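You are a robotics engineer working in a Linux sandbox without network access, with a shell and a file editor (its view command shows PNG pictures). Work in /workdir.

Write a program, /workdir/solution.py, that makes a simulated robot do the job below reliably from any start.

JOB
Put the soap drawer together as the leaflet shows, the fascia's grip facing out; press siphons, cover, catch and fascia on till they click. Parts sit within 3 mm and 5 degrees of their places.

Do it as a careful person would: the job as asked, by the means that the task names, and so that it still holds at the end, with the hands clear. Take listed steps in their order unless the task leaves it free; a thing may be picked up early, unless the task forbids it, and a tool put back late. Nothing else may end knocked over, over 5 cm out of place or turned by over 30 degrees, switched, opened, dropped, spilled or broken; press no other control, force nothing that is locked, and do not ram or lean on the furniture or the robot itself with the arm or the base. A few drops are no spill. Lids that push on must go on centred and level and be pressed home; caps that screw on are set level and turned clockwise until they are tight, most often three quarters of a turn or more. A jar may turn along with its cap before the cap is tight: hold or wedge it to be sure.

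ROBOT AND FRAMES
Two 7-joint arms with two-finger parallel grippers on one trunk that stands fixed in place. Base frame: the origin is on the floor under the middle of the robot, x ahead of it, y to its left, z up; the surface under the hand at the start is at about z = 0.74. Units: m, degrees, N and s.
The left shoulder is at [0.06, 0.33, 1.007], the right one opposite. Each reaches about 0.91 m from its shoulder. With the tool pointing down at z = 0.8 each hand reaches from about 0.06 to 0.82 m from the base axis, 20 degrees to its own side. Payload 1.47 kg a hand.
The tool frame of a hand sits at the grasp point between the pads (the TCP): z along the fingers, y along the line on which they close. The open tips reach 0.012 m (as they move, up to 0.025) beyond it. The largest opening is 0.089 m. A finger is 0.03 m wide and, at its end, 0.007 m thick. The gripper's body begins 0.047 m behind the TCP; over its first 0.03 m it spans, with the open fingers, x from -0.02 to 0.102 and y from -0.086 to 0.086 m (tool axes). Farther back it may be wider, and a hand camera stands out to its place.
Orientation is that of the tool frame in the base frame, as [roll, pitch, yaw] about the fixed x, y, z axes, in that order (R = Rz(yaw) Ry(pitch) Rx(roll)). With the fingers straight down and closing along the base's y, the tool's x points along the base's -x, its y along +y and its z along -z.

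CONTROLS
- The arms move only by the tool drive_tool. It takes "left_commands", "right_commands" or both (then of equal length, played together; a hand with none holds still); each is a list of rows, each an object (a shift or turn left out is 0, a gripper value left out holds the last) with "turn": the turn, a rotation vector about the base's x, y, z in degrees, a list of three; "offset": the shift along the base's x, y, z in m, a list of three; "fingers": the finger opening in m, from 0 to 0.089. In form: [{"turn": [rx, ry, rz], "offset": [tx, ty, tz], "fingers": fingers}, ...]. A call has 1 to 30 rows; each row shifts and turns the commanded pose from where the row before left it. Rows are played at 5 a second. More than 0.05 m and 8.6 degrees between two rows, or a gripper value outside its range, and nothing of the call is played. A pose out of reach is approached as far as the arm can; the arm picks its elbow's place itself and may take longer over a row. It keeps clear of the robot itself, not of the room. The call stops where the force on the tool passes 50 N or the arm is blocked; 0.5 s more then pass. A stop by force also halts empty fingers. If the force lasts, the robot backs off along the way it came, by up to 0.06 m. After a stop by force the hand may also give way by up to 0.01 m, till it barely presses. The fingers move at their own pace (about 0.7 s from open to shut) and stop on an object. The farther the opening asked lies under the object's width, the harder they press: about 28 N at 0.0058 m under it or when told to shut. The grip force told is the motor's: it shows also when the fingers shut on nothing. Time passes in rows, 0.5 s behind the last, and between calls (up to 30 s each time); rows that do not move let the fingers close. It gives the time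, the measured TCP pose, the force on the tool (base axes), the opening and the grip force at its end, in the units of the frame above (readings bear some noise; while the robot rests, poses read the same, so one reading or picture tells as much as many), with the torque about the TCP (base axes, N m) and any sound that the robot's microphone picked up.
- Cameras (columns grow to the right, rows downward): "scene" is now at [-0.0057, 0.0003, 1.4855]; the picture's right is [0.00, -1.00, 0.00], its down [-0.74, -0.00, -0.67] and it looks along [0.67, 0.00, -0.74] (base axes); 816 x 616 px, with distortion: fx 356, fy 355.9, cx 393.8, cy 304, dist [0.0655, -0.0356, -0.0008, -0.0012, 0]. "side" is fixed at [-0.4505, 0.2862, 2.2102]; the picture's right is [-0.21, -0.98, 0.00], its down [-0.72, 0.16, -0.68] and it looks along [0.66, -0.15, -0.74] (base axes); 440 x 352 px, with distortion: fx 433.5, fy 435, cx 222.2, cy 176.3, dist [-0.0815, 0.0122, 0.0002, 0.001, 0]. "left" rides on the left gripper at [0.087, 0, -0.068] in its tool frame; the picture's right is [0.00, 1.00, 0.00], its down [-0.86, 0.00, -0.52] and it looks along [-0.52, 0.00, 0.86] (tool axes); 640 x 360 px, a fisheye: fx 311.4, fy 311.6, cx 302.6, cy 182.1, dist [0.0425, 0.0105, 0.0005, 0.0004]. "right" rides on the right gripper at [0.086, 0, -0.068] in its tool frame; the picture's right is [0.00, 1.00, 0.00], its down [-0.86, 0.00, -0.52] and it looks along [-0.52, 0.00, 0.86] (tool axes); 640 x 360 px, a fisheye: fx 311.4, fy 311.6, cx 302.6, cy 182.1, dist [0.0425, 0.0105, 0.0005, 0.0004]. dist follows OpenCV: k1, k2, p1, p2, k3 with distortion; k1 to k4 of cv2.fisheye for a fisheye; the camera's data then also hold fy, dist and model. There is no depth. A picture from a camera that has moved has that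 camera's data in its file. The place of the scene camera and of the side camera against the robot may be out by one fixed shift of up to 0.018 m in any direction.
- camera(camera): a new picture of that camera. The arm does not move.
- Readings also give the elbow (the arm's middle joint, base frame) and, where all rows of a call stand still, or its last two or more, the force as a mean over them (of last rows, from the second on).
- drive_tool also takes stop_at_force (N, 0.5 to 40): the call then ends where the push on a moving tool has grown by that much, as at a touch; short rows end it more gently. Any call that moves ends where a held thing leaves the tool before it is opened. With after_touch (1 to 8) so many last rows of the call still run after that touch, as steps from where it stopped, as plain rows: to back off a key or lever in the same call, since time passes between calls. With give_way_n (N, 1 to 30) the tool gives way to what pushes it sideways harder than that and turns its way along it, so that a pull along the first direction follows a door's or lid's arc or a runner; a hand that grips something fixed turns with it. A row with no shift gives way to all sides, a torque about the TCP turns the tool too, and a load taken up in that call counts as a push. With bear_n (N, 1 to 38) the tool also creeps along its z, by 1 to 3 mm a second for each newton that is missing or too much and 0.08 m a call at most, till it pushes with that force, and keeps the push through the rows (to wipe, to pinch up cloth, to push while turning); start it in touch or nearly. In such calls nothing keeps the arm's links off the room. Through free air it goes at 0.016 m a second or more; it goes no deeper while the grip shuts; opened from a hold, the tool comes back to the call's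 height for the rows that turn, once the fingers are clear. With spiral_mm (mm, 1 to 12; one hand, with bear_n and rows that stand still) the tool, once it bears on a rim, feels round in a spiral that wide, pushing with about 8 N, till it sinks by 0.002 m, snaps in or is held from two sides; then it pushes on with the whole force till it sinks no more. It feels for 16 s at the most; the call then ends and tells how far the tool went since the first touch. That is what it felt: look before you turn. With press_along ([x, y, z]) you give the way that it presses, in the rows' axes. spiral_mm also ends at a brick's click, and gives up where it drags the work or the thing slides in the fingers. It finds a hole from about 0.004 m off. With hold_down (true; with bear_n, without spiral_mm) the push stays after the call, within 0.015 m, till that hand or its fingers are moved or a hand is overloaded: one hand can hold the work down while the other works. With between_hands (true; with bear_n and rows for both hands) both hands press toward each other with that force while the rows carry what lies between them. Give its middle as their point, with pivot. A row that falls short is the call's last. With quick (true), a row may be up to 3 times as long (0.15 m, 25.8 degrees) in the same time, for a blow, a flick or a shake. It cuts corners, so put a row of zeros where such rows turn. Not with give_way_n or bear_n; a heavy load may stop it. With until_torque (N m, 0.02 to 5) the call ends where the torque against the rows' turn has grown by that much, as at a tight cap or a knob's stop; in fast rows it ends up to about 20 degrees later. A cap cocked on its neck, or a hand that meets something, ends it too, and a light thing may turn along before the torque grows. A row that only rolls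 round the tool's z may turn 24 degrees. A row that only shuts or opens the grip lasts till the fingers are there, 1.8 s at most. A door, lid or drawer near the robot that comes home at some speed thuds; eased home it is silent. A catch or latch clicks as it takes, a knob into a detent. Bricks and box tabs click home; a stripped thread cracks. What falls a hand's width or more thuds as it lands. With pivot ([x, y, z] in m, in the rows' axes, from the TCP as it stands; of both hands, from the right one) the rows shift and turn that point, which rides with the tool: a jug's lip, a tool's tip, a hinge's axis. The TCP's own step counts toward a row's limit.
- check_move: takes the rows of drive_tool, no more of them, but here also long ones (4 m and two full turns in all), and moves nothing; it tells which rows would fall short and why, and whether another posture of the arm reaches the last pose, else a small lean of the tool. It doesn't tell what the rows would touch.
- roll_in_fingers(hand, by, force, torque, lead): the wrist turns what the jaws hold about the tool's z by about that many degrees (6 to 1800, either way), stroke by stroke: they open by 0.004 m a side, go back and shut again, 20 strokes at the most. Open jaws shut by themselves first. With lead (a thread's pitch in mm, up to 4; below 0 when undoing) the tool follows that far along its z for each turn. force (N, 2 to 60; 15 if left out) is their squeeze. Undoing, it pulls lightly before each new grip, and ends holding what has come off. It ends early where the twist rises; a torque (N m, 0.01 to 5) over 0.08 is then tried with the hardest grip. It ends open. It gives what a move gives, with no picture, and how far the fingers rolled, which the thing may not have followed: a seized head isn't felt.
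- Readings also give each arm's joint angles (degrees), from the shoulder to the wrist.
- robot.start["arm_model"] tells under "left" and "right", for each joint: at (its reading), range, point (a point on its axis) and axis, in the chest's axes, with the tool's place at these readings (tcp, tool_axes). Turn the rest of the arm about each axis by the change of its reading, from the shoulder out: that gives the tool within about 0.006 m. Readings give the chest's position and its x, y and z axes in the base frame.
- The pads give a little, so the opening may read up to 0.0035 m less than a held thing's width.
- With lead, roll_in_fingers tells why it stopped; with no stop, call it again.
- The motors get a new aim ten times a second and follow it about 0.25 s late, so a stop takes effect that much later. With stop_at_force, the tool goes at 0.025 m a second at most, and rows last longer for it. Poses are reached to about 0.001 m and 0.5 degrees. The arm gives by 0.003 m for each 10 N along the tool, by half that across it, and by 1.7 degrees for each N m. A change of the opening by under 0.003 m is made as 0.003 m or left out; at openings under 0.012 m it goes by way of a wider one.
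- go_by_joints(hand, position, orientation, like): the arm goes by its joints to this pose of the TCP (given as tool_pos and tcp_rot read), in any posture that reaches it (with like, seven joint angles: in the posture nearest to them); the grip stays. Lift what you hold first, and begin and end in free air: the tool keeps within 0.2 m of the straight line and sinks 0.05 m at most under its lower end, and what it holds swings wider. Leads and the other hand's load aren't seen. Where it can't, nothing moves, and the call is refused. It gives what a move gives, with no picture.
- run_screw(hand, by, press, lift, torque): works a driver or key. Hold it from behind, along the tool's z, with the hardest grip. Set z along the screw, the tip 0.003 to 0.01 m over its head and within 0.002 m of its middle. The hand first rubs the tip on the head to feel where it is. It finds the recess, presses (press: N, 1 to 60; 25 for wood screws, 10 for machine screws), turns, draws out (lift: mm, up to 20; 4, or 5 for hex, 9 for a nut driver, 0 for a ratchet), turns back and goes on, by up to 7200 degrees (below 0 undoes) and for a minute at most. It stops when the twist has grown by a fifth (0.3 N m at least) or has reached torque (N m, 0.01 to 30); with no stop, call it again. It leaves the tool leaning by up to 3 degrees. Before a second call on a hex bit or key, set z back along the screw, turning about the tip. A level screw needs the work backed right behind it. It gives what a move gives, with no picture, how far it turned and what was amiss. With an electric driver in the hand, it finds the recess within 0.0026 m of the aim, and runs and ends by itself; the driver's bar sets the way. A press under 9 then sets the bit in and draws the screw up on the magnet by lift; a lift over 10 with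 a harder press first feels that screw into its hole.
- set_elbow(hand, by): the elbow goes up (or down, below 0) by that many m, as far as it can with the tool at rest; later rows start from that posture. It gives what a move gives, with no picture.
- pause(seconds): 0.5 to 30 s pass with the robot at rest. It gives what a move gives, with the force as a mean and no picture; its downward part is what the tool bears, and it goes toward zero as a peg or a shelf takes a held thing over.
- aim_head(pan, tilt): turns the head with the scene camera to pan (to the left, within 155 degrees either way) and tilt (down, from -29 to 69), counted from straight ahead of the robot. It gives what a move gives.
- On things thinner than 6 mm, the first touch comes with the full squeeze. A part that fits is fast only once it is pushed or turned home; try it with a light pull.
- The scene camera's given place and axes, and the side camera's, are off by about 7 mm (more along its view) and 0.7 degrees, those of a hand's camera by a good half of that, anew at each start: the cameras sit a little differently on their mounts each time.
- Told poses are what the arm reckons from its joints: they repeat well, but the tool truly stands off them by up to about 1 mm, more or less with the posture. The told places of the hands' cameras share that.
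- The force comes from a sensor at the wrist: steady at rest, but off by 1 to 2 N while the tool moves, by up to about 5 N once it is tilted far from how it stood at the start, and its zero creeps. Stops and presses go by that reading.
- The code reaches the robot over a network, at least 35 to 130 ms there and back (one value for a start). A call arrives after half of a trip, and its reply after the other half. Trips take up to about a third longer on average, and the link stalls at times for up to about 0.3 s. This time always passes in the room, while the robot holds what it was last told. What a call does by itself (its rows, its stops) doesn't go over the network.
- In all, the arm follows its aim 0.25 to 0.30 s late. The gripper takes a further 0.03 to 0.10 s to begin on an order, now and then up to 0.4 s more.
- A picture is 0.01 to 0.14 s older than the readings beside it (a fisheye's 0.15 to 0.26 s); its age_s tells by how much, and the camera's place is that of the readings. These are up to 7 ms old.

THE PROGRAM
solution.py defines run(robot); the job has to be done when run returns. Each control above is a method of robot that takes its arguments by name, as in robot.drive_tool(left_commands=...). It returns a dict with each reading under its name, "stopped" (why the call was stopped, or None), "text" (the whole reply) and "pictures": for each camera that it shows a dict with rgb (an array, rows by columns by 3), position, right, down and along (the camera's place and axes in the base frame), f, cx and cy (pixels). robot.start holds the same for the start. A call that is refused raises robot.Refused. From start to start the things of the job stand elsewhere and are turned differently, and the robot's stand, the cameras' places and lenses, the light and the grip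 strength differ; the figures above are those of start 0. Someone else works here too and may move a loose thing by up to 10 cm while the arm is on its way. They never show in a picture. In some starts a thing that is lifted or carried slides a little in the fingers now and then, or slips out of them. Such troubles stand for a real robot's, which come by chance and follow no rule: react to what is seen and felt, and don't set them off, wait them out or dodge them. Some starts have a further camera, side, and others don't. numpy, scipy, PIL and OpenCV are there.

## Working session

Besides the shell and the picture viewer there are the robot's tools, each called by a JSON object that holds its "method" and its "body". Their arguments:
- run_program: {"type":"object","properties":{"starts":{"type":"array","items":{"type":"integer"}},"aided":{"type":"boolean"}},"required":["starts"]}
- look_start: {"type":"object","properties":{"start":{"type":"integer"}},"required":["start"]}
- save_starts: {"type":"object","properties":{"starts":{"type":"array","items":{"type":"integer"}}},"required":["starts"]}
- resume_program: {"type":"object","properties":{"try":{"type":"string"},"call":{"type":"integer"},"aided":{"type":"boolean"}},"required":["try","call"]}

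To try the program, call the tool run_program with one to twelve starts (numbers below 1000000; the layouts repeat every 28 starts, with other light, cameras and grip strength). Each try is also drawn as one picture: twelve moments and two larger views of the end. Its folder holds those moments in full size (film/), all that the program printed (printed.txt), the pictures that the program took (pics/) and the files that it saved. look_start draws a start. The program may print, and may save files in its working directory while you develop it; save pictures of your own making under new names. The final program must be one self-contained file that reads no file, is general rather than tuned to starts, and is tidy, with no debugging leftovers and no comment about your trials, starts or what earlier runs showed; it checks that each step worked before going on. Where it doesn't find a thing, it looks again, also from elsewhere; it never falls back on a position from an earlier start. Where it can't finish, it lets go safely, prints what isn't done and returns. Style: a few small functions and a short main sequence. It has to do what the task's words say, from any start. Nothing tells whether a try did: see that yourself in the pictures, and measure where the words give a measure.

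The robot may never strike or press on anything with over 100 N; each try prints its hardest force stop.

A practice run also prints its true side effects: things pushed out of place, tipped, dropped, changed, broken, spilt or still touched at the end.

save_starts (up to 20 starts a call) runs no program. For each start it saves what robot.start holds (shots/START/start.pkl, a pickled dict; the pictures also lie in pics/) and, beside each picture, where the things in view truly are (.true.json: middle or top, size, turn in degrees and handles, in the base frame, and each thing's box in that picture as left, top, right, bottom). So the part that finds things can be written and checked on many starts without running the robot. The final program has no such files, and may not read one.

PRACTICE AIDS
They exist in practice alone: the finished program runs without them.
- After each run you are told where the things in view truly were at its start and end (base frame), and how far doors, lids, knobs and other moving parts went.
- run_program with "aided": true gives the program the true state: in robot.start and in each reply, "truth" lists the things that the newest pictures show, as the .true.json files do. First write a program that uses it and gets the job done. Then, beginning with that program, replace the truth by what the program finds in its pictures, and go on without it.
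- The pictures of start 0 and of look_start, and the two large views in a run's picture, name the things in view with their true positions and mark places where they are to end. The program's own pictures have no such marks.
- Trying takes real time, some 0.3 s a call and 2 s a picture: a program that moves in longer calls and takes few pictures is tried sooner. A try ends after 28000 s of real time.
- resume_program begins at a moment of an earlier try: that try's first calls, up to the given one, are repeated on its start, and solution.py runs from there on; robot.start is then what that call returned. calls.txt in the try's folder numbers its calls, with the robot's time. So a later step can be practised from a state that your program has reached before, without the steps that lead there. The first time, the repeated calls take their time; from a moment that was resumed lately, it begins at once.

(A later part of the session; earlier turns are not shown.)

```bash
cd /workdir; wc -l src/*.py; cat dev/build.sh; cat src/a_geometry.py src/b_things.py
```

```text
  130 src/a_geometry.py
  108 src/b_things.py
  352 src/c_vision.py
  186 src/d_arm.py
  179 src/e_travel.py
  230 src/f_find.py
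  273 src/g_plan.py
  322 src/h_job.py
 1780 total
#!/bin/bash
# build.sh [files...] : development build;  build.sh final : the clean program
cd /workdir
if [ "$1" = final ]; then cat src/[a-z]_*.py > solution.py; else cat src/[a-z]_*.py "$@" dev/dbg.py > solution.py; fi
python3 -m py_compile solution.py && wc -l solution.py
"""Assemble the soap drawer with two arms and their hand cameras.

Lengths are in mm and angles in degrees. Poses are 4 x 4 matrices in the base
frame, lowered so that the table top is z = 0. A part's own frame has its origin
under its middle and the axes of the shell it is seated in: x across, y to the back.
"""
from collections import Counter
from contextlib import suppress
from dataclasses import dataclass, field, replace
from functools import partial
from itertools import islice, product

import cv2
import numpy as np
from numpy.linalg import inv, norm
from scipy import ndimage
from scipy.spatial import ConvexHull
from scipy.spatial.transform import Rotation


class Failed(Exception):
    """A step did not work out; the caller may try it in another way."""


# ---------------------------------------------------------------- geometry

def twist(v):
    """The pose made of a shift v[:3] and a rotation vector v[3:]; rows of v give several."""
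    v = np.asarray(v, float)
    pose = np.tile(np.eye(4), (*v.shape[:-1], 1, 1))
    pose[..., :3, :3] = Rotation.from_rotvec(v[..., 3:], degrees=True).as_matrix()
    pose[..., :3, 3] = v[..., :3]
    return pose


def shift(x=0.0, y=0.0, z=0.0):
    pose = np.eye(4)
    pose[:3, 3] = x, y, z
    return pose


def turn(x=0.0, y=0.0, z=0.0):
    return twist([0, 0, 0, x, y, z])


def apply(pose, points):
    return np.asarray(points, float) @ np.swapaxes(pose[..., :3, :3], -1, -2) + pose[..., None, :3, 3]


def unit(v):
    return v / (norm(v, axis=-1, keepdims=True) + 1e-12)


def heading_of(v):
    return np.degrees(np.arctan2(v[1], v[0]))


def difference(a, b):
    """The shift and the rotation vector, in base axes, that lead from pose a to pose b."""
    spin = Rotation.from_matrix(b[..., :3, :3] @ np.swapaxes(a[..., :3, :3], -1, -2))
    return b[..., :3, 3] - a[..., :3, 3], spin.as_rotvec(degrees=True)


def apart(a, b):
    """How far apart two poses are, as (distance, angle)."""
    return tuple(norm(part, axis=-1) for part in difference(a, b))


def box(x, y, z):
    """The corners of a box; each argument is a pair of limits, or a size about zero."""
    spans = [s if np.ndim(s) else (-s / 2, s / 2) for s in (x, y, z)]
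    return np.array(list(product(*spans)), float)


def rod(diameter, z):
    angles = np.linspace(0, 2 * np.pi, 24, endpoint=False)
    return np.array([(diameter / 2 * np.cos(a), diameter / 2 * np.sin(a), h) for a in angles for h in z])


def skin(solids, spacing):
    """Points spread through the boxes around these solids."""
    return np.array([point for s in solids for point in product(
        *(np.linspace(low, high, 2 + int((high - low) / spacing)) for low, high in zip(s.min(0), s.max(0))))])


def surface(solids, count):
    """Points strewn evenly over the faces of convex solids, and the outward normals there."""
    hulls = [ConvexHull(solid) for solid in solids]
    triangles = np.vstack([hull.points[hull.simplices] for hull in hulls])
    areas = np.cumsum(norm(np.cross(*np.diff(triangles, axis=1).swapaxes(0, 1)), axis=1))
    chosen = np.searchsorted(areas, (np.arange(count) + 0.5) / count * areas[-1])
    points = np.einsum("nk,nkc->nc", np.random.default_rng(0).dirichlet((1, 1, 1), count), triangles[chosen])
    return points, np.vstack([hull.equations for hull in hulls])[chosen, :3]


def lattice(low, high, cell):
    return np.stack(np.meshgrid(*(np.arange(a, b, cell) for a, b in zip(low, high)), indexing="ij"), -1)


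def bounds(pose, solids, margin=0.0):
    """Solids as the boxes that the tests below take: (inverse pose, low corner, high corner)."""
    return [(inv(pose), s.min(0) - margin, s.max(0) + margin) for s in solids]


def gap(points, boxes):
    """The distance from each point to the nearest box; below zero inside one."""
    nearest = np.full(points.shape[:-1], 1e3)
    for to_box, low, high in boxes:
        local = points @ to_box[:3, :3].T + to_box[:3, 3]
        out = np.maximum(low - local, local - high)
        nearest = np.minimum(nearest, norm(np.maximum(out, 0), axis=-1) + np.minimum(out.max(-1), 0))
    return nearest


def hidden(eye, points, boxes):
    """Whether a box lies on the line from the eye to each point."""
    hit = np.zeros(len(points), bool)
    for to_box, low, high in boxes:
        start = apply(to_box, np.atleast_2d(eye))
        ray = apply(to_box, points) - start + 1e-9
        a, b = (low - start) / ray, (high - start) / ray
        hit |= np.maximum(np.minimum(a, b).max(1), 0) < np.minimum(np.maximum(a, b).min(1), 1)
    return hit


def ramp(value, low, high):
    return np.clip((value - low) / (high - low), 0, 1)


DOWN = turn(y=180)


# ---------------------------------------------------------------- the things

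UPRIGHT = np.eye(4)
ON_FRONT, ON_SIDE, ON_HEAD = turn(x=90), turn(y=90), turn(x=180)
BELOW, AHEAD = (0, 0, -1), (0, -1, 0)
FLOOR, RIM = 3.5, 51
LEDGE = [(x, -127, 5) for x in (-75, -30, 0, 30, 75)]


@dataclass
class Kind:
    """What a thing looks like, how it can lie, how it is gripped and where it belongs."""
    tone: str                                       # the picture channel in which it stands out
    solids: list                                    # convex pieces; the last is its best handle
    rests: list = field(default_factory=lambda: [UPRIGHT])
    symmetry: int = 2                               # how many turns about its z leave it the same
    rounding: float = 0.0                           # radius of its edges
    outlined: bool = True                           # whether its silhouette is of use
    faces: list = field(default_factory=list)       # flat shapes: (corners, +1 in tone or -1 not)
    holes: list = field(default_factory=list)       # dark openings, face by face: (normal, half sizes, middles)
    bulk: list = None                               # the boxes to keep clear of, if not the solids
    pinch: int = 0                                  # the axis along which the fingers best close
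    depth: float = 15.0                             # how far they reach down its handle
    seat: tuple = None                              # its place in the shell
    clicks: bool = True

    def __post_init__(self):
        self.bulk = self.bulk or self.solids
        corners = np.vstack(self.solids)
        self.middle, self.size = (corners.min(0) + corners.max(0)) / 2, np.ptp(corners, axis=0).max()
        self.points, self.normals = surface(self.solids, 240)
        self.turns = np.array([turn(z=360 * k / self.symmetry) for k in range(self.symmetry)])

    def resting(self, rest, x=0.0, y=0.0, yaw=0.0):
        """Its pose when it lies in this way on the table, its middle over (x, y)."""
        middle, lowest = apply(rest, [self.middle])[0], apply(rest, np.vstack(self.solids))[:, 2].min()
        return shift(x, y) @ turn(z=yaw) @ shift(-middle[0], -middle[1], -lowest) @ rest

    def centre(self, pose):
        return apply(pose, [self.middle])[..., 0, :]

    def alike(self, a, b, distance=15, angle=30):
        """Whether two poses of it are much the same."""
        return norm(self.centre(a) - self.centre(b)) < distance and apart(a @ self.turns, b)[1].min() < angle

    def distinct(self, poses, distance, angle):
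        """Those of the poses that are unlike all kept before them."""
        kept = []
        for pose in poses:
            if not any(self.alike(pose, other, distance, angle) for other in kept):
                kept.append(pose)
                yield pose


def siphon(tone, diameter, bore, y):
    body = np.vstack([rod(diameter, (0, 34.5)), rod(diameter - 3, (36.5,))])
    return Kind(tone, [body], [ON_FRONT, UPRIGHT, ON_HEAD], symmetry=24, seat=(6, y, 9),
                holes=[(BELOW, (bore / 2, bore / 2, 0), [(0, 0, 0)])])


def plate(tone, width, x, y):
    marks = [(box(24, (side, side), (z - 0.8, z + 0.8)), -1) for side in (-2, 2) for z in (18, 27, 36)]
    return Kind(tone, [box(width, 4, (2.5, 46)), box(28, 6, (46, 67.3))], [ON_FRONT], faces=marks, seat=(x, y, 4),
                clicks=False)


def leaflet():
    steps = [box(424, (38 * k, 152), (0, 66 * k + 66)) for k in range(4)]
    return Kind("grey", [apply(turn(x=-30), box(424, (0, 3), (0, 305)))], symmetry=1, bulk=steps)


def shell():
    walls = [((x - 1.5, x + 1.5), 214) for x in (-83.5, -20.5, 32.5, 83.5)]
    walls += [(x, (y - 1.5, y + 1.5)) for x, y in ((170, -108.5), (170, 108.5), ((-19, 31), 1.5))]
    fittings = [box(170, 220, (0, 2)), box(170, (-134, -110), (0, 33)), box((-8, 20), (82, 110), (0, RIM))]
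    fittings += [box((x - 2, x + 2), (y - 6, y + 6), (0, 48)) for x, y in ((-80, 30), (-24, 30), (36, -10), (80, -10))]
    fittings += [box((0, 12), (y - 6, y + 6), (0, 38)) for y in (-52, 42)]
    return Kind("rim", [box(170, 220, (0, RIM)), box(*walls[-1], (0, RIM))], symmetry=1, outlined=False, pinch=1,
                faces=[(box(*wall, (RIM, RIM)), 1) for wall in walls],
                bulk=[*fittings, *(box(*wall, (0, RIM)) for wall in walls)])


def cover():
    stripes = [(box(34, (y - 1.5, y + 1.5), (10, 10)), -1) for y in (-44, -37, -30, 30, 37, 44)]
    return Kind("pale", [box(55, 111, (0, 10)), box(12, 40, (10, 26))], outlined=False, depth=12,
                faces=[(box(55, 111, (10, 10)), 1), *stripes], seat=(6, -53.5, 44))


KINDS = {
    "leaflet": leaflet(),
    "shell": shell(),
    "block": Kind("wood", [box(80, 90, (0, 18))], rounding=1.5),
    "gate": plate("teal", 59, -52, 30),
    "divider": plate("dull", 47, 58, -10),
    "cover": cover(),
    "fascia": Kind("white", [box(190, 22, (0, 72))], [turn(x=87), UPRIGHT, turn(x=-90)], symmetry=1, rounding=3,
                   holes=[(BELOW, (10.5, 3.5, 0), [(-55, 0, 0), (55, 0, 0)]), (AHEAD, (52, 0, 19), [(0, -11, 44)])],
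                   pinch=1, depth=17, seat=(0, -123, 5)),
    "green siphon": siphon("green", 24, 15, 42),
    "blue siphon": siphon("blue", 20, 11, -52),
    "catch": Kind("orange", [box(24, 18, (0, 25))], [ON_FRONT, UPRIGHT, ON_HEAD, ON_SIDE], rounding=1, depth=9,
                  holes=[(BELOW, (7.5, 4.5, 0), [(0, 0, 0)])], seat=(6, 95, 38.5)),
}
ORDER = ["green siphon", "blue siphon", "divider", "gate", "cover", "catch", "fascia"]
PLATES = ("gate", "divider")
SLOTS = [shift(0, y, 4) for y in (-22, 22)]
```

```bash
cd /workdir; cat src/c_vision.py
```

```text
# ---------------------------------------------------------------- vision

# Colours as (log red/green, log blue/green), counted from the colour of the table.
COLOURS = {"green": (-0.44, -0.55), "blue": (-0.37, 0.28), "teal": (-0.74, -0.14), "orange": (0.77, -0.99),
           "wood": (0.35, -0.49), "grey": (0.19, -0.18)}
ON_TABLE, ANYHOW = (5, 5, 0, 0, 0, 10), (5, 5, 5, 11, 11, 11)
BLUR = 0.4      # pixels


class Shot:
    """A picture of a hand camera, with the pose of the hand that took it."""

    def __init__(self, arm, picture):
        self.arm, self.lens, self.tool, self.opening = arm, picture, arm.pose, arm.opening
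        self.told = shift(*np.multiply(picture["position"], 1000))
        self.told[:3, :3] = Rotation.from_matrix(
            np.transpose([picture["right"], picture["down"], picture["along"]])).as_matrix()
        self.rgb = picture["rgb"].astype(np.float32)
        self.fingers = bounds(self.tool, finger_solids(self.opening))
        self.tones = {}

    @property
    def camera(self):
        return shift(z=-self.arm.table) @ self.told @ self.arm.mount

    def project(self, points, to_camera=None):
        """The pixels of points; they are in the base frame unless `to_camera` tells otherwise."""
        x, y, z = apply(inv(self.camera) if to_camera is None else to_camera, points).T
        radius = np.hypot(x, y) + 1e-9
        angle = np.arctan2(radius, z)
        scale = angle * np.polyval([*self.lens["dist"][3::-1], 1], angle ** 2) / radius
        return np.stack([self.lens["f"] * x * scale + self.lens["cx"],
                         self.lens["fy"] * y * scale + self.lens["cy"]], -1)

    def shows(self, points, boxes=()):
        """Which points are inside the picture, and not behind the fingers or these boxes."""
        pixels = self.project(points)
        inside = ((pixels > 4) & (pixels < np.subtract(self.rgb.shape[1::-1], 5))).all(1)
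        return inside & ~hidden(self.camera[:3, 3], points, [*self.fingers, *boxes])

    def tone(self, name):
        """How much each pixel has the look of that name, from 0 to 1."""
        if name not in self.tones:
            self.tones[name] = self.make_tone(name).astype(np.float32)
        return self.tones[name]

    def make_tone(self, name):
        if name == "log":
            return np.log(cv2.GaussianBlur(self.rgb, (0, 0), 0.7) + 4)
        if name == "light":
            return self.tone("log")[..., 1]
        if name == "chroma":
            chroma = self.tone("log")[..., ::2] - self.tone("light")[..., None]
            return chroma - self.arm.table_colour
        if name == "table":
            return ramp(norm(self.tone("chroma"), axis=-1), 0.16, 0.08)
        if name == "table light":
            weight = cv2.resize(self.tone("table"), None, fx=1 / 8, fy=1 / 8, interpolation=cv2.INTER_AREA) + 1e-4
            light = cv2.resize(self.tone("light"), weight.shape[::-1], interpolation=cv2.INTER_AREA)
            local = cv2.GaussianBlur(weight * light, (0, 0), 10) / cv2.GaussianBlur(weight, (0, 0), 10)
            return self.tone("light") - cv2.resize(local, self.rgb.shape[1::-1])
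        if name == "pale":
            return ramp(self.tone("table light"), -0.25, 0.35) * ramp(norm(self.tone("chroma") - (-0.06, 0.04), axis=-1), 0.22, 0.1)
        if name == "white":
            return self.tone("grey") * ramp(self.tone("table light"), -0.6, 0.3)
        if name == "dull":
            bluish = np.interp(cv2.GaussianBlur(self.tone("grey"), (0, 0), 0.7), (0.1, 0.5, 0.72, 0.95), (0, 1, 1, 0.3))
            return bluish * ramp(self.tone("table light"), 0.6, 0.2) * (1 - self.tone("ridge"))
        if name == "greyish":
            return ramp(cv2.dilate(self.tone("grey"), np.ones((5, 5))), 0.2, 0.6)
        if name == "ridge":
            return ramp(cv2.morphologyEx(self.tone("light"), cv2.MORPH_TOPHAT, np.ones((13, 13))), 0, 0.7) * self.tone("greyish")
        if name == "rim":
            step = ramp(self.tone("light") - cv2.erode(self.tone("light"), np.ones((9, 9))), 0.1, 0.8)
            return (self.tone("ridge") + step * self.tone("greyish")) / 2
        colour = np.array(COLOURS[name])
        share = self.tone("chroma") @ colour / (colour @ colour)
        off = norm(self.tone("chroma") - np.clip(share, 0, 1.3)[..., None] * colour, axis=-1)
        return np.clip(share, 0, 1) * np.exp(-(off / (0.06 + 0.25 * norm(colour))) ** 2)


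def sample(image, pixels):
    pixels = np.asarray(pixels, np.float32)
    return cv2.remap(image, pixels[..., 0], pixels[..., 1], cv2.INTER_LINEAR, borderMode=cv2.BORDER_REPLICATE)


def table_colour(shot):
    """The commonest bluish colour of a picture, as the measure for all other colours."""
    chroma = (shot.tone("log")[..., ::2] - shot.tone("light")[..., None]).reshape(-1, 2)[::7]
    bluish = chroma[chroma[:, 1] - chroma[:, 0] >= np.percentile(chroma[:, 1] - chroma[:, 0], 80) - 0.1]
    return np.median(bluish, 0)


def hull_samples(corners, eye, spacing):
    """Points along the outline of a convex shape as the eye sees it, with tangents and outward normals."""
    ahead = unit(corners.mean(0) - eye)
    across = unit(np.cross(ahead, (0.3, 0.5, 0.8)))
    flat = (corners - eye) @ np.transpose([across, np.cross(ahead, across)]) / ((corners - eye) @ ahead)[:, None]
    ring = corners[cv2.convexHull(np.float32(1000 * flat), returnPoints=False).ravel()]
    sides = np.roll(ring, -1, 0) - ring
    counts = np.maximum(1, np.round(norm(sides, axis=1) / spacing)).astype(int)
    shares = np.concatenate([(np.arange(n) + 0.5) / n for n in counts])[:, None]
    sides = np.repeat(sides, counts, 0)
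    points = np.repeat(ring, counts, 0) + shares * sides
    outward = unit(np.cross(sides, points - eye))
    return points, unit(sides), outward * np.sign(((points - corners.mean(0)) * outward).sum(1))[:, None]


def outline(kind, eye):
    """A thing's visible edges in its own frame: points, tangents and the way into its tone."""
    spacing = max(norm(eye) / 70, np.ptp(kind.solids[0], axis=0).max() / 40)
    found = []
    for i, solid in enumerate(kind.solids if kind.outlined else []):
        core = solid - kind.rounding * np.sign(solid - solid.mean(0))
        points, tangents, outward = hull_samples(core, eye, spacing)
        points = points + kind.rounding * outward
        others = bounds(UPRIGHT, kind.solids[:i] + kind.solids[i + 1:])
        keep = ~hidden(eye, eye + 3 * (points + 0.7 * outward - eye), others)
        found.append((points[keep], tangents[keep], -outward[keep]))
    for corners, sign in kind.faces:
        points, tangents, outward = hull_samples(corners, eye, spacing)
        keep = ~hidden(eye, points + 0.5 * unit(eye - points), bounds(UPRIGHT, kind.solids))
        found.append((points[keep], tangents[keep], -sign * outward[keep]))
    return [np.vstack(part) for part in zip(*found)]


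def find_edges(shot, tone, pixels, normals, reach):
    """The offset along each normal to the best edge, and how clear that edge is (0 to 1).

    A wide search goes by the tone. A narrow one goes by plain colour, which has no bias,
    and only asks that the tone be on the right side.
    """
    steps = np.arange(-reach - 2, reach + 2.1, 0.5)
    line = pixels[:, None] + steps[:, None] * normals[:, None]
    lines = [line + k * normals[:, None, ::-1] * (1, -1) for k in (-1.3, 0, 1.3)]
    profile, middle, fitting = sum(sample(shot.tone(tone), one) for one in lines) * 3, len(steps) // 2, 1.0
    if reach <= 2:
        outside, inside = profile[:, :middle].min(1), profile[:, middle:].max(1)
        fitting = ramp(inside - outside, 0.3, 1.2) * ramp(outside, 7, 4)
        colours = sum(sample(shot.rgb, one) for one in lines) / 3
        contrast = unit(colours[:, middle + 2:middle + 6].mean(1) - colours[:, middle - 5:middle - 1].mean(1))
        profile = np.einsum("nsc,nc->ns", colours, contrast) / 20
    slope = profile[:, 4:] + profile[:, 3:-1] - profile[:, 1:-3] - profile[:, :-4]
    steps = steps[2:-2]
    best = 1 + np.argmax((slope * (1 - 0.4 * (steps / reach) ** 2))[:, 1:-1], 1)
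    before, peak, after = (slope[np.arange(len(best)), best + k] for k in (-1, 0, 1))
    fraction = np.clip((before - after) / np.minimum(before - 2 * peak + after, -1e-6) / 2, -1, 1)
    return steps[best] + fraction / 2, fitting * ramp(peak, 0.2, 0.8)


def measure(shot, kind, pose, boxes, reach):
    """The thing's edge points that the shot shows: (points, pixels, normals, offsets, clarity)."""
    to_camera = inv(shot.camera) @ pose
    points, tangents, inward = outline(kind, inv(to_camera)[:3, 3])
    shown = shot.shows(apply(pose, points), boxes)
    if shown.sum() < 4:
        return None
    points, tangents, inward = points[shown], tangents[shown], inward[shown]
    pixels = shot.project(points, to_camera)
    normals = unit(shot.project(points + 0.1 * tangents, to_camera) - pixels)[:, ::-1] * (1, -1)
    normals *= np.sign(((shot.project(points + 0.1 * inward, to_camera) - pixels) * normals).sum(1))[:, None]
    return points, pixels, normals, *find_edges(shot, kind.tone, pixels, normals, reach)


def fit(kind, shots, place, count, boxes, reaches):
    """Fits a thing's edges to the shots.

    place(x, i) gives the thing's pose for shot i from `count` unknowns x, each expected to
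    lie within about 1 of 0. Returns x and the share of the edges that were found in place.
    One more unknown lets all edges swell alike, as blur makes them do.
    """
    x, support = np.zeros(count + 1), 0.0
    for reach in reaches:
        rows, offsets, clarity = [], [], []
        for i, shot in enumerate(shots):
            seen = measure(shot, kind, place(x[:-1], i), boxes, reach)
            if seen:
                points, pixels, normals = seen[:3]
                moved = [shot.project(points, inv(shot.camera) @ place(x[:-1] + 0.01 * d, i)) for d in np.eye(count)]
                rows.append(np.einsum("knc,nc->nk", [*moved, pixels + 0.01 * BLUR * normals] - pixels, normals) / 0.01)
                offsets.append(seen[3] - BLUR * x[-1])
                clarity.append(seen[4])
        if not rows:
            return x[:-1], 0.0
        rows, offsets, clarity = np.vstack(rows), np.concatenate(offsets), np.concatenate(clarity)
        step = np.zeros_like(x)
        for spread in np.geomspace(reach, max(0.4, reach / 8), 8):
            weights = clarity / (spread ** 2 + (offsets - rows @ step) ** 2) / 4
            step = np.linalg.solve(rows.T @ (rows * weights[:, None]) + np.eye(len(x)), rows.T @ (weights * offsets) - x)
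        x = x + step
        support = np.sum(clarity * np.exp(-(offsets - rows @ step) ** 2)) / (len(clarity) + 4)
    return x[:-1], support


def refine(kind, shots, pose, boxes, spread=ON_TABLE, axes=np.eye(4)):
    """The pose that fits the shots best, and its support.

    `spread` tells how far it may be off along and about each of the axes.
    """
    frame = axes.copy()
    frame[:3, 3] = kind.centre(pose)
    freedom = np.diag(spread)[np.nonzero(spread)]
    nearest = min(norm(shot.camera[:3, 3] - frame[:3, 3]) for shot in shots)
    widest = np.clip(1.5 * max(spread[:3]) * shots[0].lens["f"] / nearest, 5, 24)

    def place(x, _=None):
        return frame @ twist(x @ freedom) @ inv(frame) @ pose

    x, support = fit(kind, shots, place, len(freedom), boxes, [*np.geomspace(widest, 3, 4), 3, 1.5, 1.5])
    return place(x), support


def hole_evidence(shots, pose, boxes, normal, half, middles):
    """From 1 if a face's openings are seen where this pose has them, to -1 if seen not to be there."""
    votes, around = [], np.array([side * axis for side in (-1, 1) for axis in np.eye(3) if axis @ half])
    for shot, middle in product(shots, middles):
        facing = unit(apply(inv(pose), [shot.camera[:3, 3]])[0] - middle) @ normal
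        points = apply(pose, np.vstack([middle + 0.4 * around * half, middle + around * np.add(half, 2)]))
        if facing > 0.3 and shot.shows(points, boxes).all():
            inside, outside = sample(shot.tone("light"), shot.project(points)[None]).reshape(2, -1)
            votes.append((facing ** 2, ramp(outside.min() - np.median(inside), 0.06, 0.16)
                          - ramp(np.median(outside) - np.median(inside), 0.13, 0.03)))
    return sum(weight * vote for weight, vote in votes) / (0.05 + sum(weight for weight, _ in votes))


def filling(shots, tone, points, boxes):
    """For each point, how much it has the tone in the shots that show it; 0.25 if none does."""
    total, count = 0.1, 0.4
    for shot in shots:
        columns, rows = np.clip(shot.project(points), 0, np.subtract(shot.rgb.shape[1::-1], 1)).round().astype(int).T
        shown = shot.shows(points, boxes)
        total, count = total + shown * shot.tone(tone)[rows, columns], count + shown
    return total / count


def filled(kind, shots, pose, boxes):
    """Whether the thing has its tone inside its outline, too."""
    inside = apply(pose, kind.points - 1.5 * kind.normals)
    return not kind.seat or filling(shots, kind.tone, inside, boxes).mean() > 0.6 * threshold(kind)


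def evidence_for(kind, shots, pose, boxes):
    """What speaks for the thing lying this way round: its openings, or the ledge at the shell's front."""
    if kind is KINDS["shell"]:
        return filling(shots, "grey", apply(pose, LEDGE), boxes + bounds(pose, kind.solids)).mean() * 2 - 0.5
    return sum(hole_evidence(shots, pose, boxes, *face) for face in kind.holes)


def top_view(shots, tone, height, area, cell, boxes):
    """The tone on a level plane, merged from the shots, for the area (x0, y0, x1, y1)."""
    size = np.ceil(np.subtract(area[2:], area[:2]) / cell / 4).astype(int)
    x, y = np.meshgrid(*(area[k] + cell * (4 * np.arange(size[k]) + 1.5) for k in (0, 1)))
    points = np.stack([x.ravel(), y.ravel(), np.full(x.size, height)], 1)
    total, weights = 0, 1e-6
    for shot in shots:
        rays = shot.camera[:3, 3] - points
        weight = shot.shows(points, boxes) * (300 * rays[:, 2] / (rays ** 2).sum(1)) ** 3
        coarse = np.float32(np.dstack([shot.project(points).reshape(*x.shape, 2), weight.reshape(x.shape)]))
        coarse[..., 2] *= cv2.erode(np.uint8(coarse[..., 2] > 0), None)
        fine = cv2.resize(coarse, None, fx=4, fy=4)
        total, weights = total + fine[..., 2] * sample(shot.tone(tone), fine[..., :2]), weights + fine[..., 2]
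    return np.float32(total / weights)


def peaks(view, pattern, yaws, area, cell):
    """The two best places (x, y, yaw) for a pattern in a top view."""
    best, best_yaw = np.zeros_like(view), np.zeros_like(view)
    half = len(pattern) // 2
    for yaw in yaws:
        turned = cv2.warpAffine(pattern, cv2.getRotationMatrix2D((half, half), -float(yaw), 1), pattern.shape)
        score = cv2.filter2D(view, -1, turned, borderType=cv2.BORDER_CONSTANT)
        best_yaw[score > best] = yaw
        best = np.maximum(best, score)
    found, least = [], max(0.1, 0.55 * best.max())
    while len(found) < 2 and best.max() > least:
        row, column = np.unravel_index(best.argmax(), best.shape)
        found.append((area[0] + cell * column, area[1] + cell * row, best_yaw[row, column]))
        cv2.circle(best, (int(column), int(row)), half, 0, -1)
    return found


def plan_of(kind, pose, cell):
    """A thing seen from above: its tone counts for it, and that tone round about it against it."""
    half = int(max(norm(apply(pose, solid)[:, :2], axis=1).max() for solid in kind.solids) / cell) + 7
    inside = np.zeros((2 * half + 1,) * 2, np.uint8)
    for corners, sign in [(solid, 1) for solid in kind.solids] if kind.outlined else kind.faces:
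        ring = cv2.convexHull(np.int32(16 * (apply(pose, corners)[:, :2] / cell + half)))
        cv2.fillConvexPoly(inside, ring, int(sign > 0), cv2.LINE_8, 4)
    around = cv2.dilate(inside, cv2.getStructuringElement(cv2.MORPH_ELLIPSE, (11, 11))) - inside
    return np.float32(inside / inside.sum() - around / around.sum())


def guesses(kind, shots, area, boxes):
    """Rough poses of a thing that rests somewhere in the area (x0, y0, x1, y1)."""
    cell = 1.5 if kind.size < 80 else 2.0 if kind.size < 150 else 3.0
    found = []
    for rest in kind.rests:
        pose = kind.resting(rest)
        top = apply(pose, np.vstack(kind.solids))[:, 2].max()
        view = top_view(shots, kind.tone, 0.65 * top if kind.outlined else kind.faces[0][0][0, 2], area, cell, boxes)
        yaws = np.arange(0, 360 if kind.tone == "rim" else 180, 15 if kind.size < 50 else 4)
        extra = range(0, 360, {"orange": 30, "wood": 90}.get(kind.tone, 180))
        places = peaks(view, plan_of(kind, pose, cell), yaws, area, cell)
        found += [kind.resting(rest, x, y, yaw + more) for x, y, yaw in places for more in extra]
    return list(kind.distinct(found, 15, 20))


def threshold(kind):
    """How much of its tone tells a thing from its background."""
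    return 0.25 if kind.tone in COLOURS else 0.55


def blob(kind, shots, area, boxes):
    """The point in the area round which the shots agree best on the thing's tone."""
    grid = lattice((*area[:2], 3), (*area[2:], 100), 7)
    points = grid.reshape(-1, 3)
    fill = ramp(filling(shots, kind.tone, points, boxes) - threshold(kind), 0, 0.2) * (gap(points, boxes) > 0)
    return points[ndimage.gaussian_filter(fill.reshape(grid.shape[:3]), kind.size / 40).argmax()]


def tumbled_guesses(kind, shots, area, boxes):
    """Rough poses of a thing that may lie anyhow: many random ones climb till they cover the most of its tone."""
    centre, cell, dice = blob(kind, shots, area, boxes), kind.size / 32, np.random.default_rng(0)
    grid = lattice(centre - kind.size, centre + kind.size, cell)
    points = grid.reshape(-1, 3)
    blocked = np.minimum(gap(points, boxes), points[:, 2]) < -1
    tones = [sample(shot.tone(kind.tone), shot.project(points).reshape(len(grid), -1, 2)).ravel() for shot in shots]
    gains = np.transpose([shot.shows(points, boxes) * (tone - threshold(kind)) for shot, tone in zip(shots, tones)])
    sights = unit(np.array([shot.camera[:3, 3] for shot in shots]) - centre).T
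    normals = kind.normals * (kind.outlined | (kind.normals[:, 2:] > 0.5))
    poses = shift(*centre) @ twist(dice.normal(size=(200, 6)) * (0, 0, 0, 150, 150, 150))
    for spread in np.geomspace(1, 0.06, 24):
        steps = spread * dice.normal(size=(9 * 200, 6)) * np.repeat((0.15 * kind.size, 29), 3)
        tried = np.concatenate([poses[None], poses @ twist(steps).reshape(9, 200, 4, 4)])
        cells = np.int32((apply(tried, kind.points - kind.middle) - points[0]) / cell + 0.5)
        cells = np.ravel_multi_index(np.moveaxis(cells, -1, 0), grid.shape[:3], mode="clip")
        facing = np.maximum(normals @ (tried[..., :3, :3].swapaxes(-1, -2) @ sights), 0)
        scores = np.einsum("tnps,tnps->tn", facing, gains[cells]) / len(shots) - 0.3 * blocked[cells].sum(-1)
        poses = tried[scores.argmax(0), np.arange(200)]
    poses = poses[np.argsort(-scores.max(0))] @ shift(*-kind.middle)
    return [max(pose @ kind.turns, key=lambda one: one[2, 1]) for pose in islice(kind.distinct(poses, 5, 12), 16)]


def leaflet_guesses(shots, area):
    """Rough poses of the leaflet, from the line on which it meets the table."""
    pattern = np.zeros((85, 85), np.float32)
    pattern[3:-3, 37:48] = -1 / 529
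    pattern[8:-8, 43:48] = 1 / 345
    places = peaks(top_view(shots, "grey", 0, area, 6, []), pattern, range(-36, 37, 3), area, 6)
    return [shift(x, y) @ turn(z=yaw - 90) for x, y, yaw in places]
```

```bash
cd /workdir; cat src/d_arm.py src/e_travel.py
```

```text
# ---------------------------------------------------------------- arms

TABLE = 740.0
OPEN = 88.0
CAMERA = (87, 0, -68)


def tip_depth(opening):
    """How far the finger tips reach beyond the TCP; they swing on 55 mm links."""
    return np.sqrt(55 ** 2 - (opening / 2 - 9) ** 2) - 30


def finger_solids(opening):
    tip, inner = tip_depth(opening), opening / 2
    return [solid * (1, side, 1) for side in (-1, 1)
            for solid in (box(33, (inner - 1, inner + 15), (tip - 45, tip + 1.5)),
                          box(33, (inner - 3, inner + 27), (-90, tip - 39)))]


def hand_balls(opening):
    """Balls (x, y, z, radius) in the tool frame that cover fingers, links, body and camera."""
    tip, inner = tip_depth(opening), opening / 2
    half = [(x, inner + y, tip - z, 0) for x in (-15, -7.5, 0, 7.5, 15)
            for y, z in ((0, 0), (7, 0), (13, 11), (0, 22), (13, 25), (14, 38))]
    half += [(0, inner + 12, tip - 47, 14), (0, inner + 27, tip - 57, 12), (0, inner + 40, tip - 68, 12),
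             (0, 27, -70, 30), (0, 17, -120, 38)]
    middle = [(0, 0, -70, 30), (0, 0, -170, 42), (0, 0, -215, 50), (0, 0, -260, 50),
              (-45, 0, -100, 24), (90, 0, -82, 21), (58, 0, -105, 10)]
    return np.vstack([half, np.multiply(half, (1, -1, 1, 1)), middle])


def rows_between(a, b, pace):
    """Drive rows for the straight way from pose a to pose b, at `pace` mm a row at most."""
    offset, spin = difference(a, b)
    count = max(1, int(np.ceil(max(norm(offset) / pace, norm(spin) / 8.4))))
    return [{"offset": (offset / count / 1000).tolist(), "turn": (spin / count).tolist()}] * count


class Arm:
    """One arm: its kinematics, its latest readings and its plain moves."""

    def __init__(self, robot, side, readings):
        self.robot, self.side, self.readings = robot, side, readings
        model = robot.start["arm_model"][side]
        chest = np.eye(4)
        chest[:3, :3] = np.transpose(robot.start["chest axes"])
        chest[:3, 3] = np.multiply(robot.start["chest position"], 1000) - (0, 0, TABLE)
        self.zero, self.limits = np.array(model["at"]), np.array(model["range"])
        self.points = apply(chest, np.multiply(model["point"], 1000))
        self.axes = unit(np.array(model["axis"]) @ chest[:3, :3].T)
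        self.flange = chest @ shift(*np.multiply(model["tcp"], 1000))
        self.flange[:3, :3] = chest[:3, :3] @ np.transpose(model["tool_axes"])
        self.shoulder = self.points[0]
        self.table = TABLE
        self.mount = np.eye(4)
        self.table_colour = None
        self.held = None
        self.heard = ""

    @property
    def pose(self):
        pose = shift(*np.multiply(self.readings[self.side + "_tool_pos"], 1000) - (0, 0, self.table))
        pose[:3, :3] = Rotation.from_euler("xyz", self.readings[self.side + "_tcp_rot"], degrees=True).as_matrix()
        return pose

    @property
    def joints(self):
        return np.array(self.readings[self.side + "_joint angles"])

    @property
    def opening(self):
        return self.readings[self.side + "_width"] * 1000

    @property
    def force(self):
        return np.array(self.readings[self.side + "_wrist_force"])

    def forward(self, joints):
        """The tool poses and the joints' points and axes for rows of joint angles."""
        chain = np.tile(np.eye(4), (len(joints), 1, 1))
        points, axes = [], []
        for point, axis, angles in zip(self.points, self.axes, (joints - self.zero).T):
            points.append(chain[:, :3, :3] @ point + chain[:, :3, 3])
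            axes.append(chain[:, :3, :3] @ axis)
            chain[:, :3, :3] = chain[:, :3, :3] @ Rotation.from_rotvec(np.outer(angles, axis), degrees=True).as_matrix()
            chain[:, :3, 3] = points[-1] - chain[:, :3, :3] @ point
        return chain @ self.flange, np.stack(points, 1), np.stack(axes, 1)

    def postures(self, poses):
        """Elbow-up joint angles for the poses, and the strain of each (infinite out of reach)."""
        out = poses[:, :3, 3] - 150 * poses[:, :3, 2] - self.shoulder
        joints = np.tile([0.0, 20, 0, 100, 0, 70, 0], (len(poses), 1))
        joints[:, 0] = np.degrees(np.arctan2(out[:, 1], out[:, 0])) * self.axes[0, 2]
        reached, _, axes = self.forward(joints)
        sine = (np.cross(reached[:, :3, 0], poses[:, :3, 0]) * axes[:, 6]).sum(1)
        joints[:, 6] = np.degrees(np.arctan2(sine, (reached[:, :3, 0] * poses[:, :3, 0]).sum(1)))
        for step in range(30):
            reached, points, axes = self.forward(joints)
            offset, spin = difference(reached, poses)
            error = np.hstack([offset / 5, spin])
            jacobian = np.dstack([np.radians(np.cross(axes, reached[:, None, :3, 3] - points)) / 5, axes])
            ease = -joints * (0, 0, 0.3, 0, 0.08, 0, 0)
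            ease[:, 6] = np.clip(joints[:, 6], -145, 145) - joints[:, 6]
            ease *= step < 24
            error_left = error - np.einsum("nji,nj->ni", jacobian, ease)
            gram = np.swapaxes(jacobian, 1, 2) @ jacobian + 1e-3 * np.eye(6)
            change = ease + (jacobian @ np.linalg.solve(gram, error_left[..., None]))[..., 0]
            joints += change / np.maximum(1, abs(change).max(1, keepdims=True) / 20)
            joints[:, 3] = np.maximum(joints[:, 3], 38)
            joints[:, 6] = (joints[:, 6] + 180) % 360 - 180
        margin = np.minimum(joints - self.limits[:, 0], self.limits[:, 1] - joints).min(1)
        strain = (np.maximum(0, 70 - joints[:, 3]) / 20) ** 2 + (np.maximum(0, 35 - margin) / 20) ** 2
        strain += (np.maximum(0, 25 - joints[:, 5]) / 40) ** 2 + (joints[:, 4] / 120) ** 2
        wrist, half_span = points[:, 5, :2], abs(self.shoulder[1])
        from_trunk = np.hypot(wrist[:, 0] - self.shoulder[0], np.maximum(0, abs(wrist[:, 1]) - half_span))
        strain += (np.maximum(0, 260 - norm(wrist - self.shoulder[:2], axis=1)) / 50) ** 2
        strain += (np.maximum(0, 220 - from_trunk) / 35) ** 2
        strain += self.crossing(poses[:, :3, 3])
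        return joints, np.where((norm(error, axis=1) < 0.2) & (margin > 10), strain, np.inf)

    def crossing(self, points):
        """The strain of reaching far over to the other arm's side."""
        return (np.maximum(0, -np.sign(self.shoulder[1]) * points[..., 1] - 130) / 70) ** 2

    def link_balls(self, joints):
        """Centres of the balls, 55 mm in radius, that cover forearm and wrist."""
        points = self.forward(joints)[1]
        elbow, wrist, last = points[:, 3], points[:, 5], points[:, 6]
        return np.stack([elbow, (elbow + wrist) / 2, (elbow + 4 * wrist) / 5, wrist, (wrist + last) / 2], 1)

    def call(self, control, **arguments):
        try:
            reply = getattr(self.robot, control)(**arguments)
        except self.robot.Refused as refusal:
            raise Failed(f"the {self.side} arm's {control} was refused: {refusal}")
        self.readings.update(reply)
        self.heard += " ".join(line for line in reply["text"].splitlines() if "heard" in line)
        if "left the tool" in (reply.get("stopped") or "") and self.held:
            name, self.held = self.held.name, None
            raise Failed(f"the {name} slipped out of the fingers")
        return reply

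    def can_follow(self, poses):
        """Asks the robot whether the tool gets through these poses in straight lines."""
        steps = [difference(a, b) for a, b in zip([self.pose, *poses], poses)]
        rows = [{"offset": (offset / 1000).tolist(), "turn": spin.tolist()} for offset, spin in steps]
        try:
            return "fall short" not in self.robot.check_move(**{self.side + "_commands": rows})["text"]
        except self.robot.Refused:
            return False

    def play(self, rows, **options):
        """Plays drive rows; returns why they were stopped, if they were."""
        for first in range(0, len(rows), 30):
            reply = self.call("drive_tool", **{self.side + "_commands": rows[first:first + 30]}, **options)
            if reply["stopped"]:
                return reply["stopped"]
        return None

    def move(self, *poses, pace=30, opening=None, **options):
        """Goes through the poses in straight lines, and makes sure of having arrived."""
        rows = [row for a, b in zip([self.pose, *poses], poses) for row in rows_between(a, b, pace)]
        if opening is not None:
            rows[0] = {**rows[0], "fingers": opening / 1000}
        stopped = self.play(rows + [{"offset": [0, 0, 0]}] * 2 * (pace > 10), **options)
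        distance, angle = apart(self.pose, poses[-1])
        if stopped or distance > 5 or angle > 2.5:
            raise Failed(f"the {self.side} hand did not arrive: {stopped or 'it fell short'}")

    def swing(self, pose, joints):
        """Goes to the pose by the joints, in the posture nearest to the given one."""
        self.call("go_by_joints", hand=self.side, like=joints.tolist(),
                  position=((pose[:3, 3] + (0, 0, self.table)) / 1000).tolist(),
                  orientation=Rotation.from_matrix(pose[:3, :3]).as_euler("xyz", degrees=True).tolist())

    def grip(self, opening):
        self.play([{"fingers": float(np.clip(opening, 0, OPEN)) / 1000}])

    def snap(self):
        self.call("pause", seconds=0.5)
        shot = Shot(self, self.call("camera", camera=self.side)["pictures"][self.side])
        if self.table_colour is None:
            self.table_colour = table_colour(shot)
        return shot


# ---------------------------------------------------------------- getting about

AREA = (270, -640, 1030, 640)
WALL = bounds(UPRIGHT, [box((1040, 1100), 3000, (0, 1000))])
HOVER = 55.0


class Bench:
    """Both arms, and what is known about the things on the table."""

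    def __init__(self, robot):
        readings = dict(robot.start)
        self.arms = [Arm(robot, side, readings) for side in ("left", "right")]
        self.poses = {}         # of the things that rest on the table
        self.seated = {}        # of the parts that are in, counted from the shell
        self.sure = set()       # the things of which it is known which way round they lie
        self.doubtful = set()   # the seated parts that are yet to be looked at
        self.unclicked = []     # the seated parts that gave no click even when pressed from above
        self.shunned = []       # tool poses that led to trouble
        self.carrier = None     # the arm and the grasp of the latest grip
        self.misses = 0         # how many picks in a row came to nothing
        self.upset = False      # whether the latest step failed

    def other(self, arm):
        return self.arms[arm is self.arms[0]]

    def in_shell(self, name, pose):
        """Whether a part at this pose has its middle in or over the shell."""
        column = bounds(self.poses["shell"], [box(170, 220, 400)]) if KINDS[name].seat else []
        return gap(KINDS[name].centre(pose), column) < 0

    def boxes(self, *leave_out, margin=0.0):
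        inside = {name: self.poses["shell"] @ seat for name, seat in self.seated.items() if "shell" in self.poses}
        return [one for name, pose in {**self.poses, **inside}.items() if name not in leave_out
                for one in bounds(pose, KINDS[name].bulk, margin)]


def room(tools, balls, boxes):
    """For each tool pose, the least distance from the balls to the table and the boxes."""
    centres = apply(tools, balls[:, :3])
    return (np.minimum(gap(centres, boxes), centres[..., 2]) - balls[:, 3]).min(-1)


def load_balls(arm, opening):
    """The balls that cover the hand and what it holds."""
    if not arm.held:
        return hand_balls(opening)
    points = apply(arm.held.hold, skin(KINDS[arm.held.name].bulk, 22))
    return np.vstack([hand_balls(arm.opening), np.pad(points, ((0, 0), (0, 1)))])


def arm_boxes(arm):
    """The room that an arm takes up as it stands."""
    links = [one for centre in arm.link_balls(arm.joints[None])[0] for one in bounds(shift(*centre), [box(100, 100, 100)])]
    hand = [box(70, 170, (-85, -30)), box((-62, 105), 100, (-280, -60)), *finger_solids(arm.opening)]
    return links + bounds(arm.pose, hand)


def ease(bench, arm, tools, opening, boxes, ways=()):
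    """The cost of each tool pose for the arm: infinite if it is out of reach or in the way of something.

    Each of the ways is a function that gives further poses which have to be fit as well.
    """
    balls = hand_balls(opening)
    balls[balls[:, 3] > 0, 3] += 4
    cost = np.where(room(tools, balls, []) > 0.8, 0.0, np.inf)
    cost[norm(tools[:, :3, 3] - 230 * tools[:, :3, 2] - arm.shoulder, axis=1) > 730] = np.inf
    for poses in (tools, *(way(tools) for way in ways)):
        live = np.flatnonzero(np.isfinite(cost))
        free = room(poses[live], balls, boxes + WALL) if len(live) else np.zeros(0)
        cost[live] += np.where(free > 0, 0.3 * ramp(free, 12, 0), np.inf)
        live = np.flatnonzero(np.isfinite(cost))
        if len(live):
            joints, strain = arm.postures(poses[live])
            strain[gap(arm.link_balls(joints), boxes + WALL).min(1) < 65] = np.inf
            cost[live] += (strain + abs(joints - arm.joints).max(1) / 500) / (1 + len(ways))
    for pose in bench.shunned:
        distance, angle = apart(tools, pose)
        cost += 2 * ((distance < 40) & (angle < 20))
    return cost


def backed(tools, distance=HOVER):
    return tools @ shift(z=-distance)


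def lifted(tools, height=HOVER):
    return shift(z=height) @ tools


def line(a, b, spacing=15):
    """Poses along the straight way from a to b, without a."""
    offset, spin = difference(a, b)
    count = 1 + int(max(norm(offset) / spacing, norm(spin) / 8))
    return [shift(*a[:3, 3] + k / count * offset) @ turn(*k / count * spin) @ shift(*-a[:3, 3]) @ a
            for k in range(1, count + 1)]


def raised(arm, pose, balls, height):
    """The pose lifted till all is that high, and drawn in if the reach asks for it; with its joints."""
    pose = lifted(pose, max(0, height - room(pose, balls, [])))
    inward = unit((arm.shoulder - pose[:3, 3]) * (1, 1, 0))
    poses = np.array([shift(*pull * inward) @ pose for pull in (0, 20, 50, 100)])
    joints, strain = arm.postures(poses)
    best = np.argmin(strain + (0, 2, 4, 6))
    return (poses[best], joints[best]) if np.isfinite(strain[best]) else (None, None)


def routes(bench, arm, goal, opening, floor):
    """Clear ways to the goal, the lowest first: up, across by the joints, and down."""
    start, balls = arm.pose, load_balls(arm, opening)
    boxes = bench.boxes() + WALL + arm_boxes(bench.other(arm))
    least = min(12, room(start, balls, boxes) - 2, max(0, room(goal, balls, boxes) - 2))
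    nearby = norm(goal[:2, 3] - start[:2, 3]) < 90
    for height in [0] * int(nearby) + [floor + more for more in (0, 40, 80, 140, 220)]:
        (first, begin), (last, end) = (raised(arm, pose, balls, height) for pose in (start, goal))
        if first is None or last is None:
            continue
        begin[6] += 360 * np.round((arm.joints[6] - begin[6]) / 360)
        joints = np.linspace(begin, end, 2 + int(abs(end - begin).max() / 15))
        way = [first, *arm.forward(joints)[0][1:-1], last, goal]
        dense = np.array([pose for a, b in zip([start, *way], way) for pose in line(a, b)])
        if room(dense, balls, boxes).min() > least and gap(arm.link_balls(joints), boxes).min() > 55:
            yield [pose for before, pose in zip([start, *way], way) if max(apart(before, pose)) > 0.01] or [goal]


def home(arm):
    return shift(420, np.copysign(590, arm.shoulder[1]), 240) @ turn(z=180) @ DOWN


def follow(arm, ways, opening=None, then=()):
    """Takes the first of the ways that the arm can go, with the poses after it; tells if there was one."""
    for way in ways:
        if len(way) + len(then) <= 30 and arm.can_follow([*way, *then]):
            arm.move(*way, pace=25 if arm.held else 45, opening=opening)
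            return True
    return False


def raise_elbow(arm):
    """Brings the elbow back up, as planning takes it to be; tells whether it is."""
    if abs(arm.joints[2]) > 35 and arm.joints[1] > 0:
        arm.call("set_elbow", hand=arm.side, by=0.2)
    return abs(arm.joints[2]) < 65


def travel(bench, arm, goal, opening=None, floor=85, then=()):
    """Takes the hand to the goal, if need be by way of its home, where it may change its posture."""
    near = apart(arm.pose, goal)[0] < 30
    if near or raise_elbow(arm) or arm.held:
        if follow(arm, routes(bench, arm, goal, opening or arm.opening, floor), opening, then):
            return
    go_home(bench, arm)
    if not follow(arm, routes(bench, arm, goal, opening or arm.opening, floor), opening, then):
        bench.shunned += [goal, *then]
        raise Failed(f"the {arm.side} hand finds no clear way")


def go_home(bench, arm):
    """Takes the hand to its home; where no straight way leads there, it rises and swings over by the joints."""
    goal = home(arm)
    raise_elbow(arm)
    if not follow(arm, routes(bench, arm, goal, arm.opening, 130)):
        inward = unit((arm.shoulder - arm.pose[:3, 3]) * (1, 1, 0))
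        high = lifted(arm.pose, max(0, 220 - room(arm.pose, load_balls(arm, OPEN), [])))
        plumb = shift(*high[:2, 3], 240) @ turn(z=heading_of(high[:3, 1]) - 90) @ DOWN
        ways = ([lifted(arm.pose, 30), shift(*pull * inward) @ pose] for pull in (0, 60, 120, -60) for pose in (plumb, high))
        if not follow(arm, ways):
            raise Failed(f"the {arm.side} hand finds no way home")
    elif raise_elbow(arm):
        return
    arm.swing(goal, arm.postures(goal[None])[0][0])


def park(bench, arm):
    if apart(arm.pose, home(arm))[0] > 20:
        go_home(bench, arm)
```

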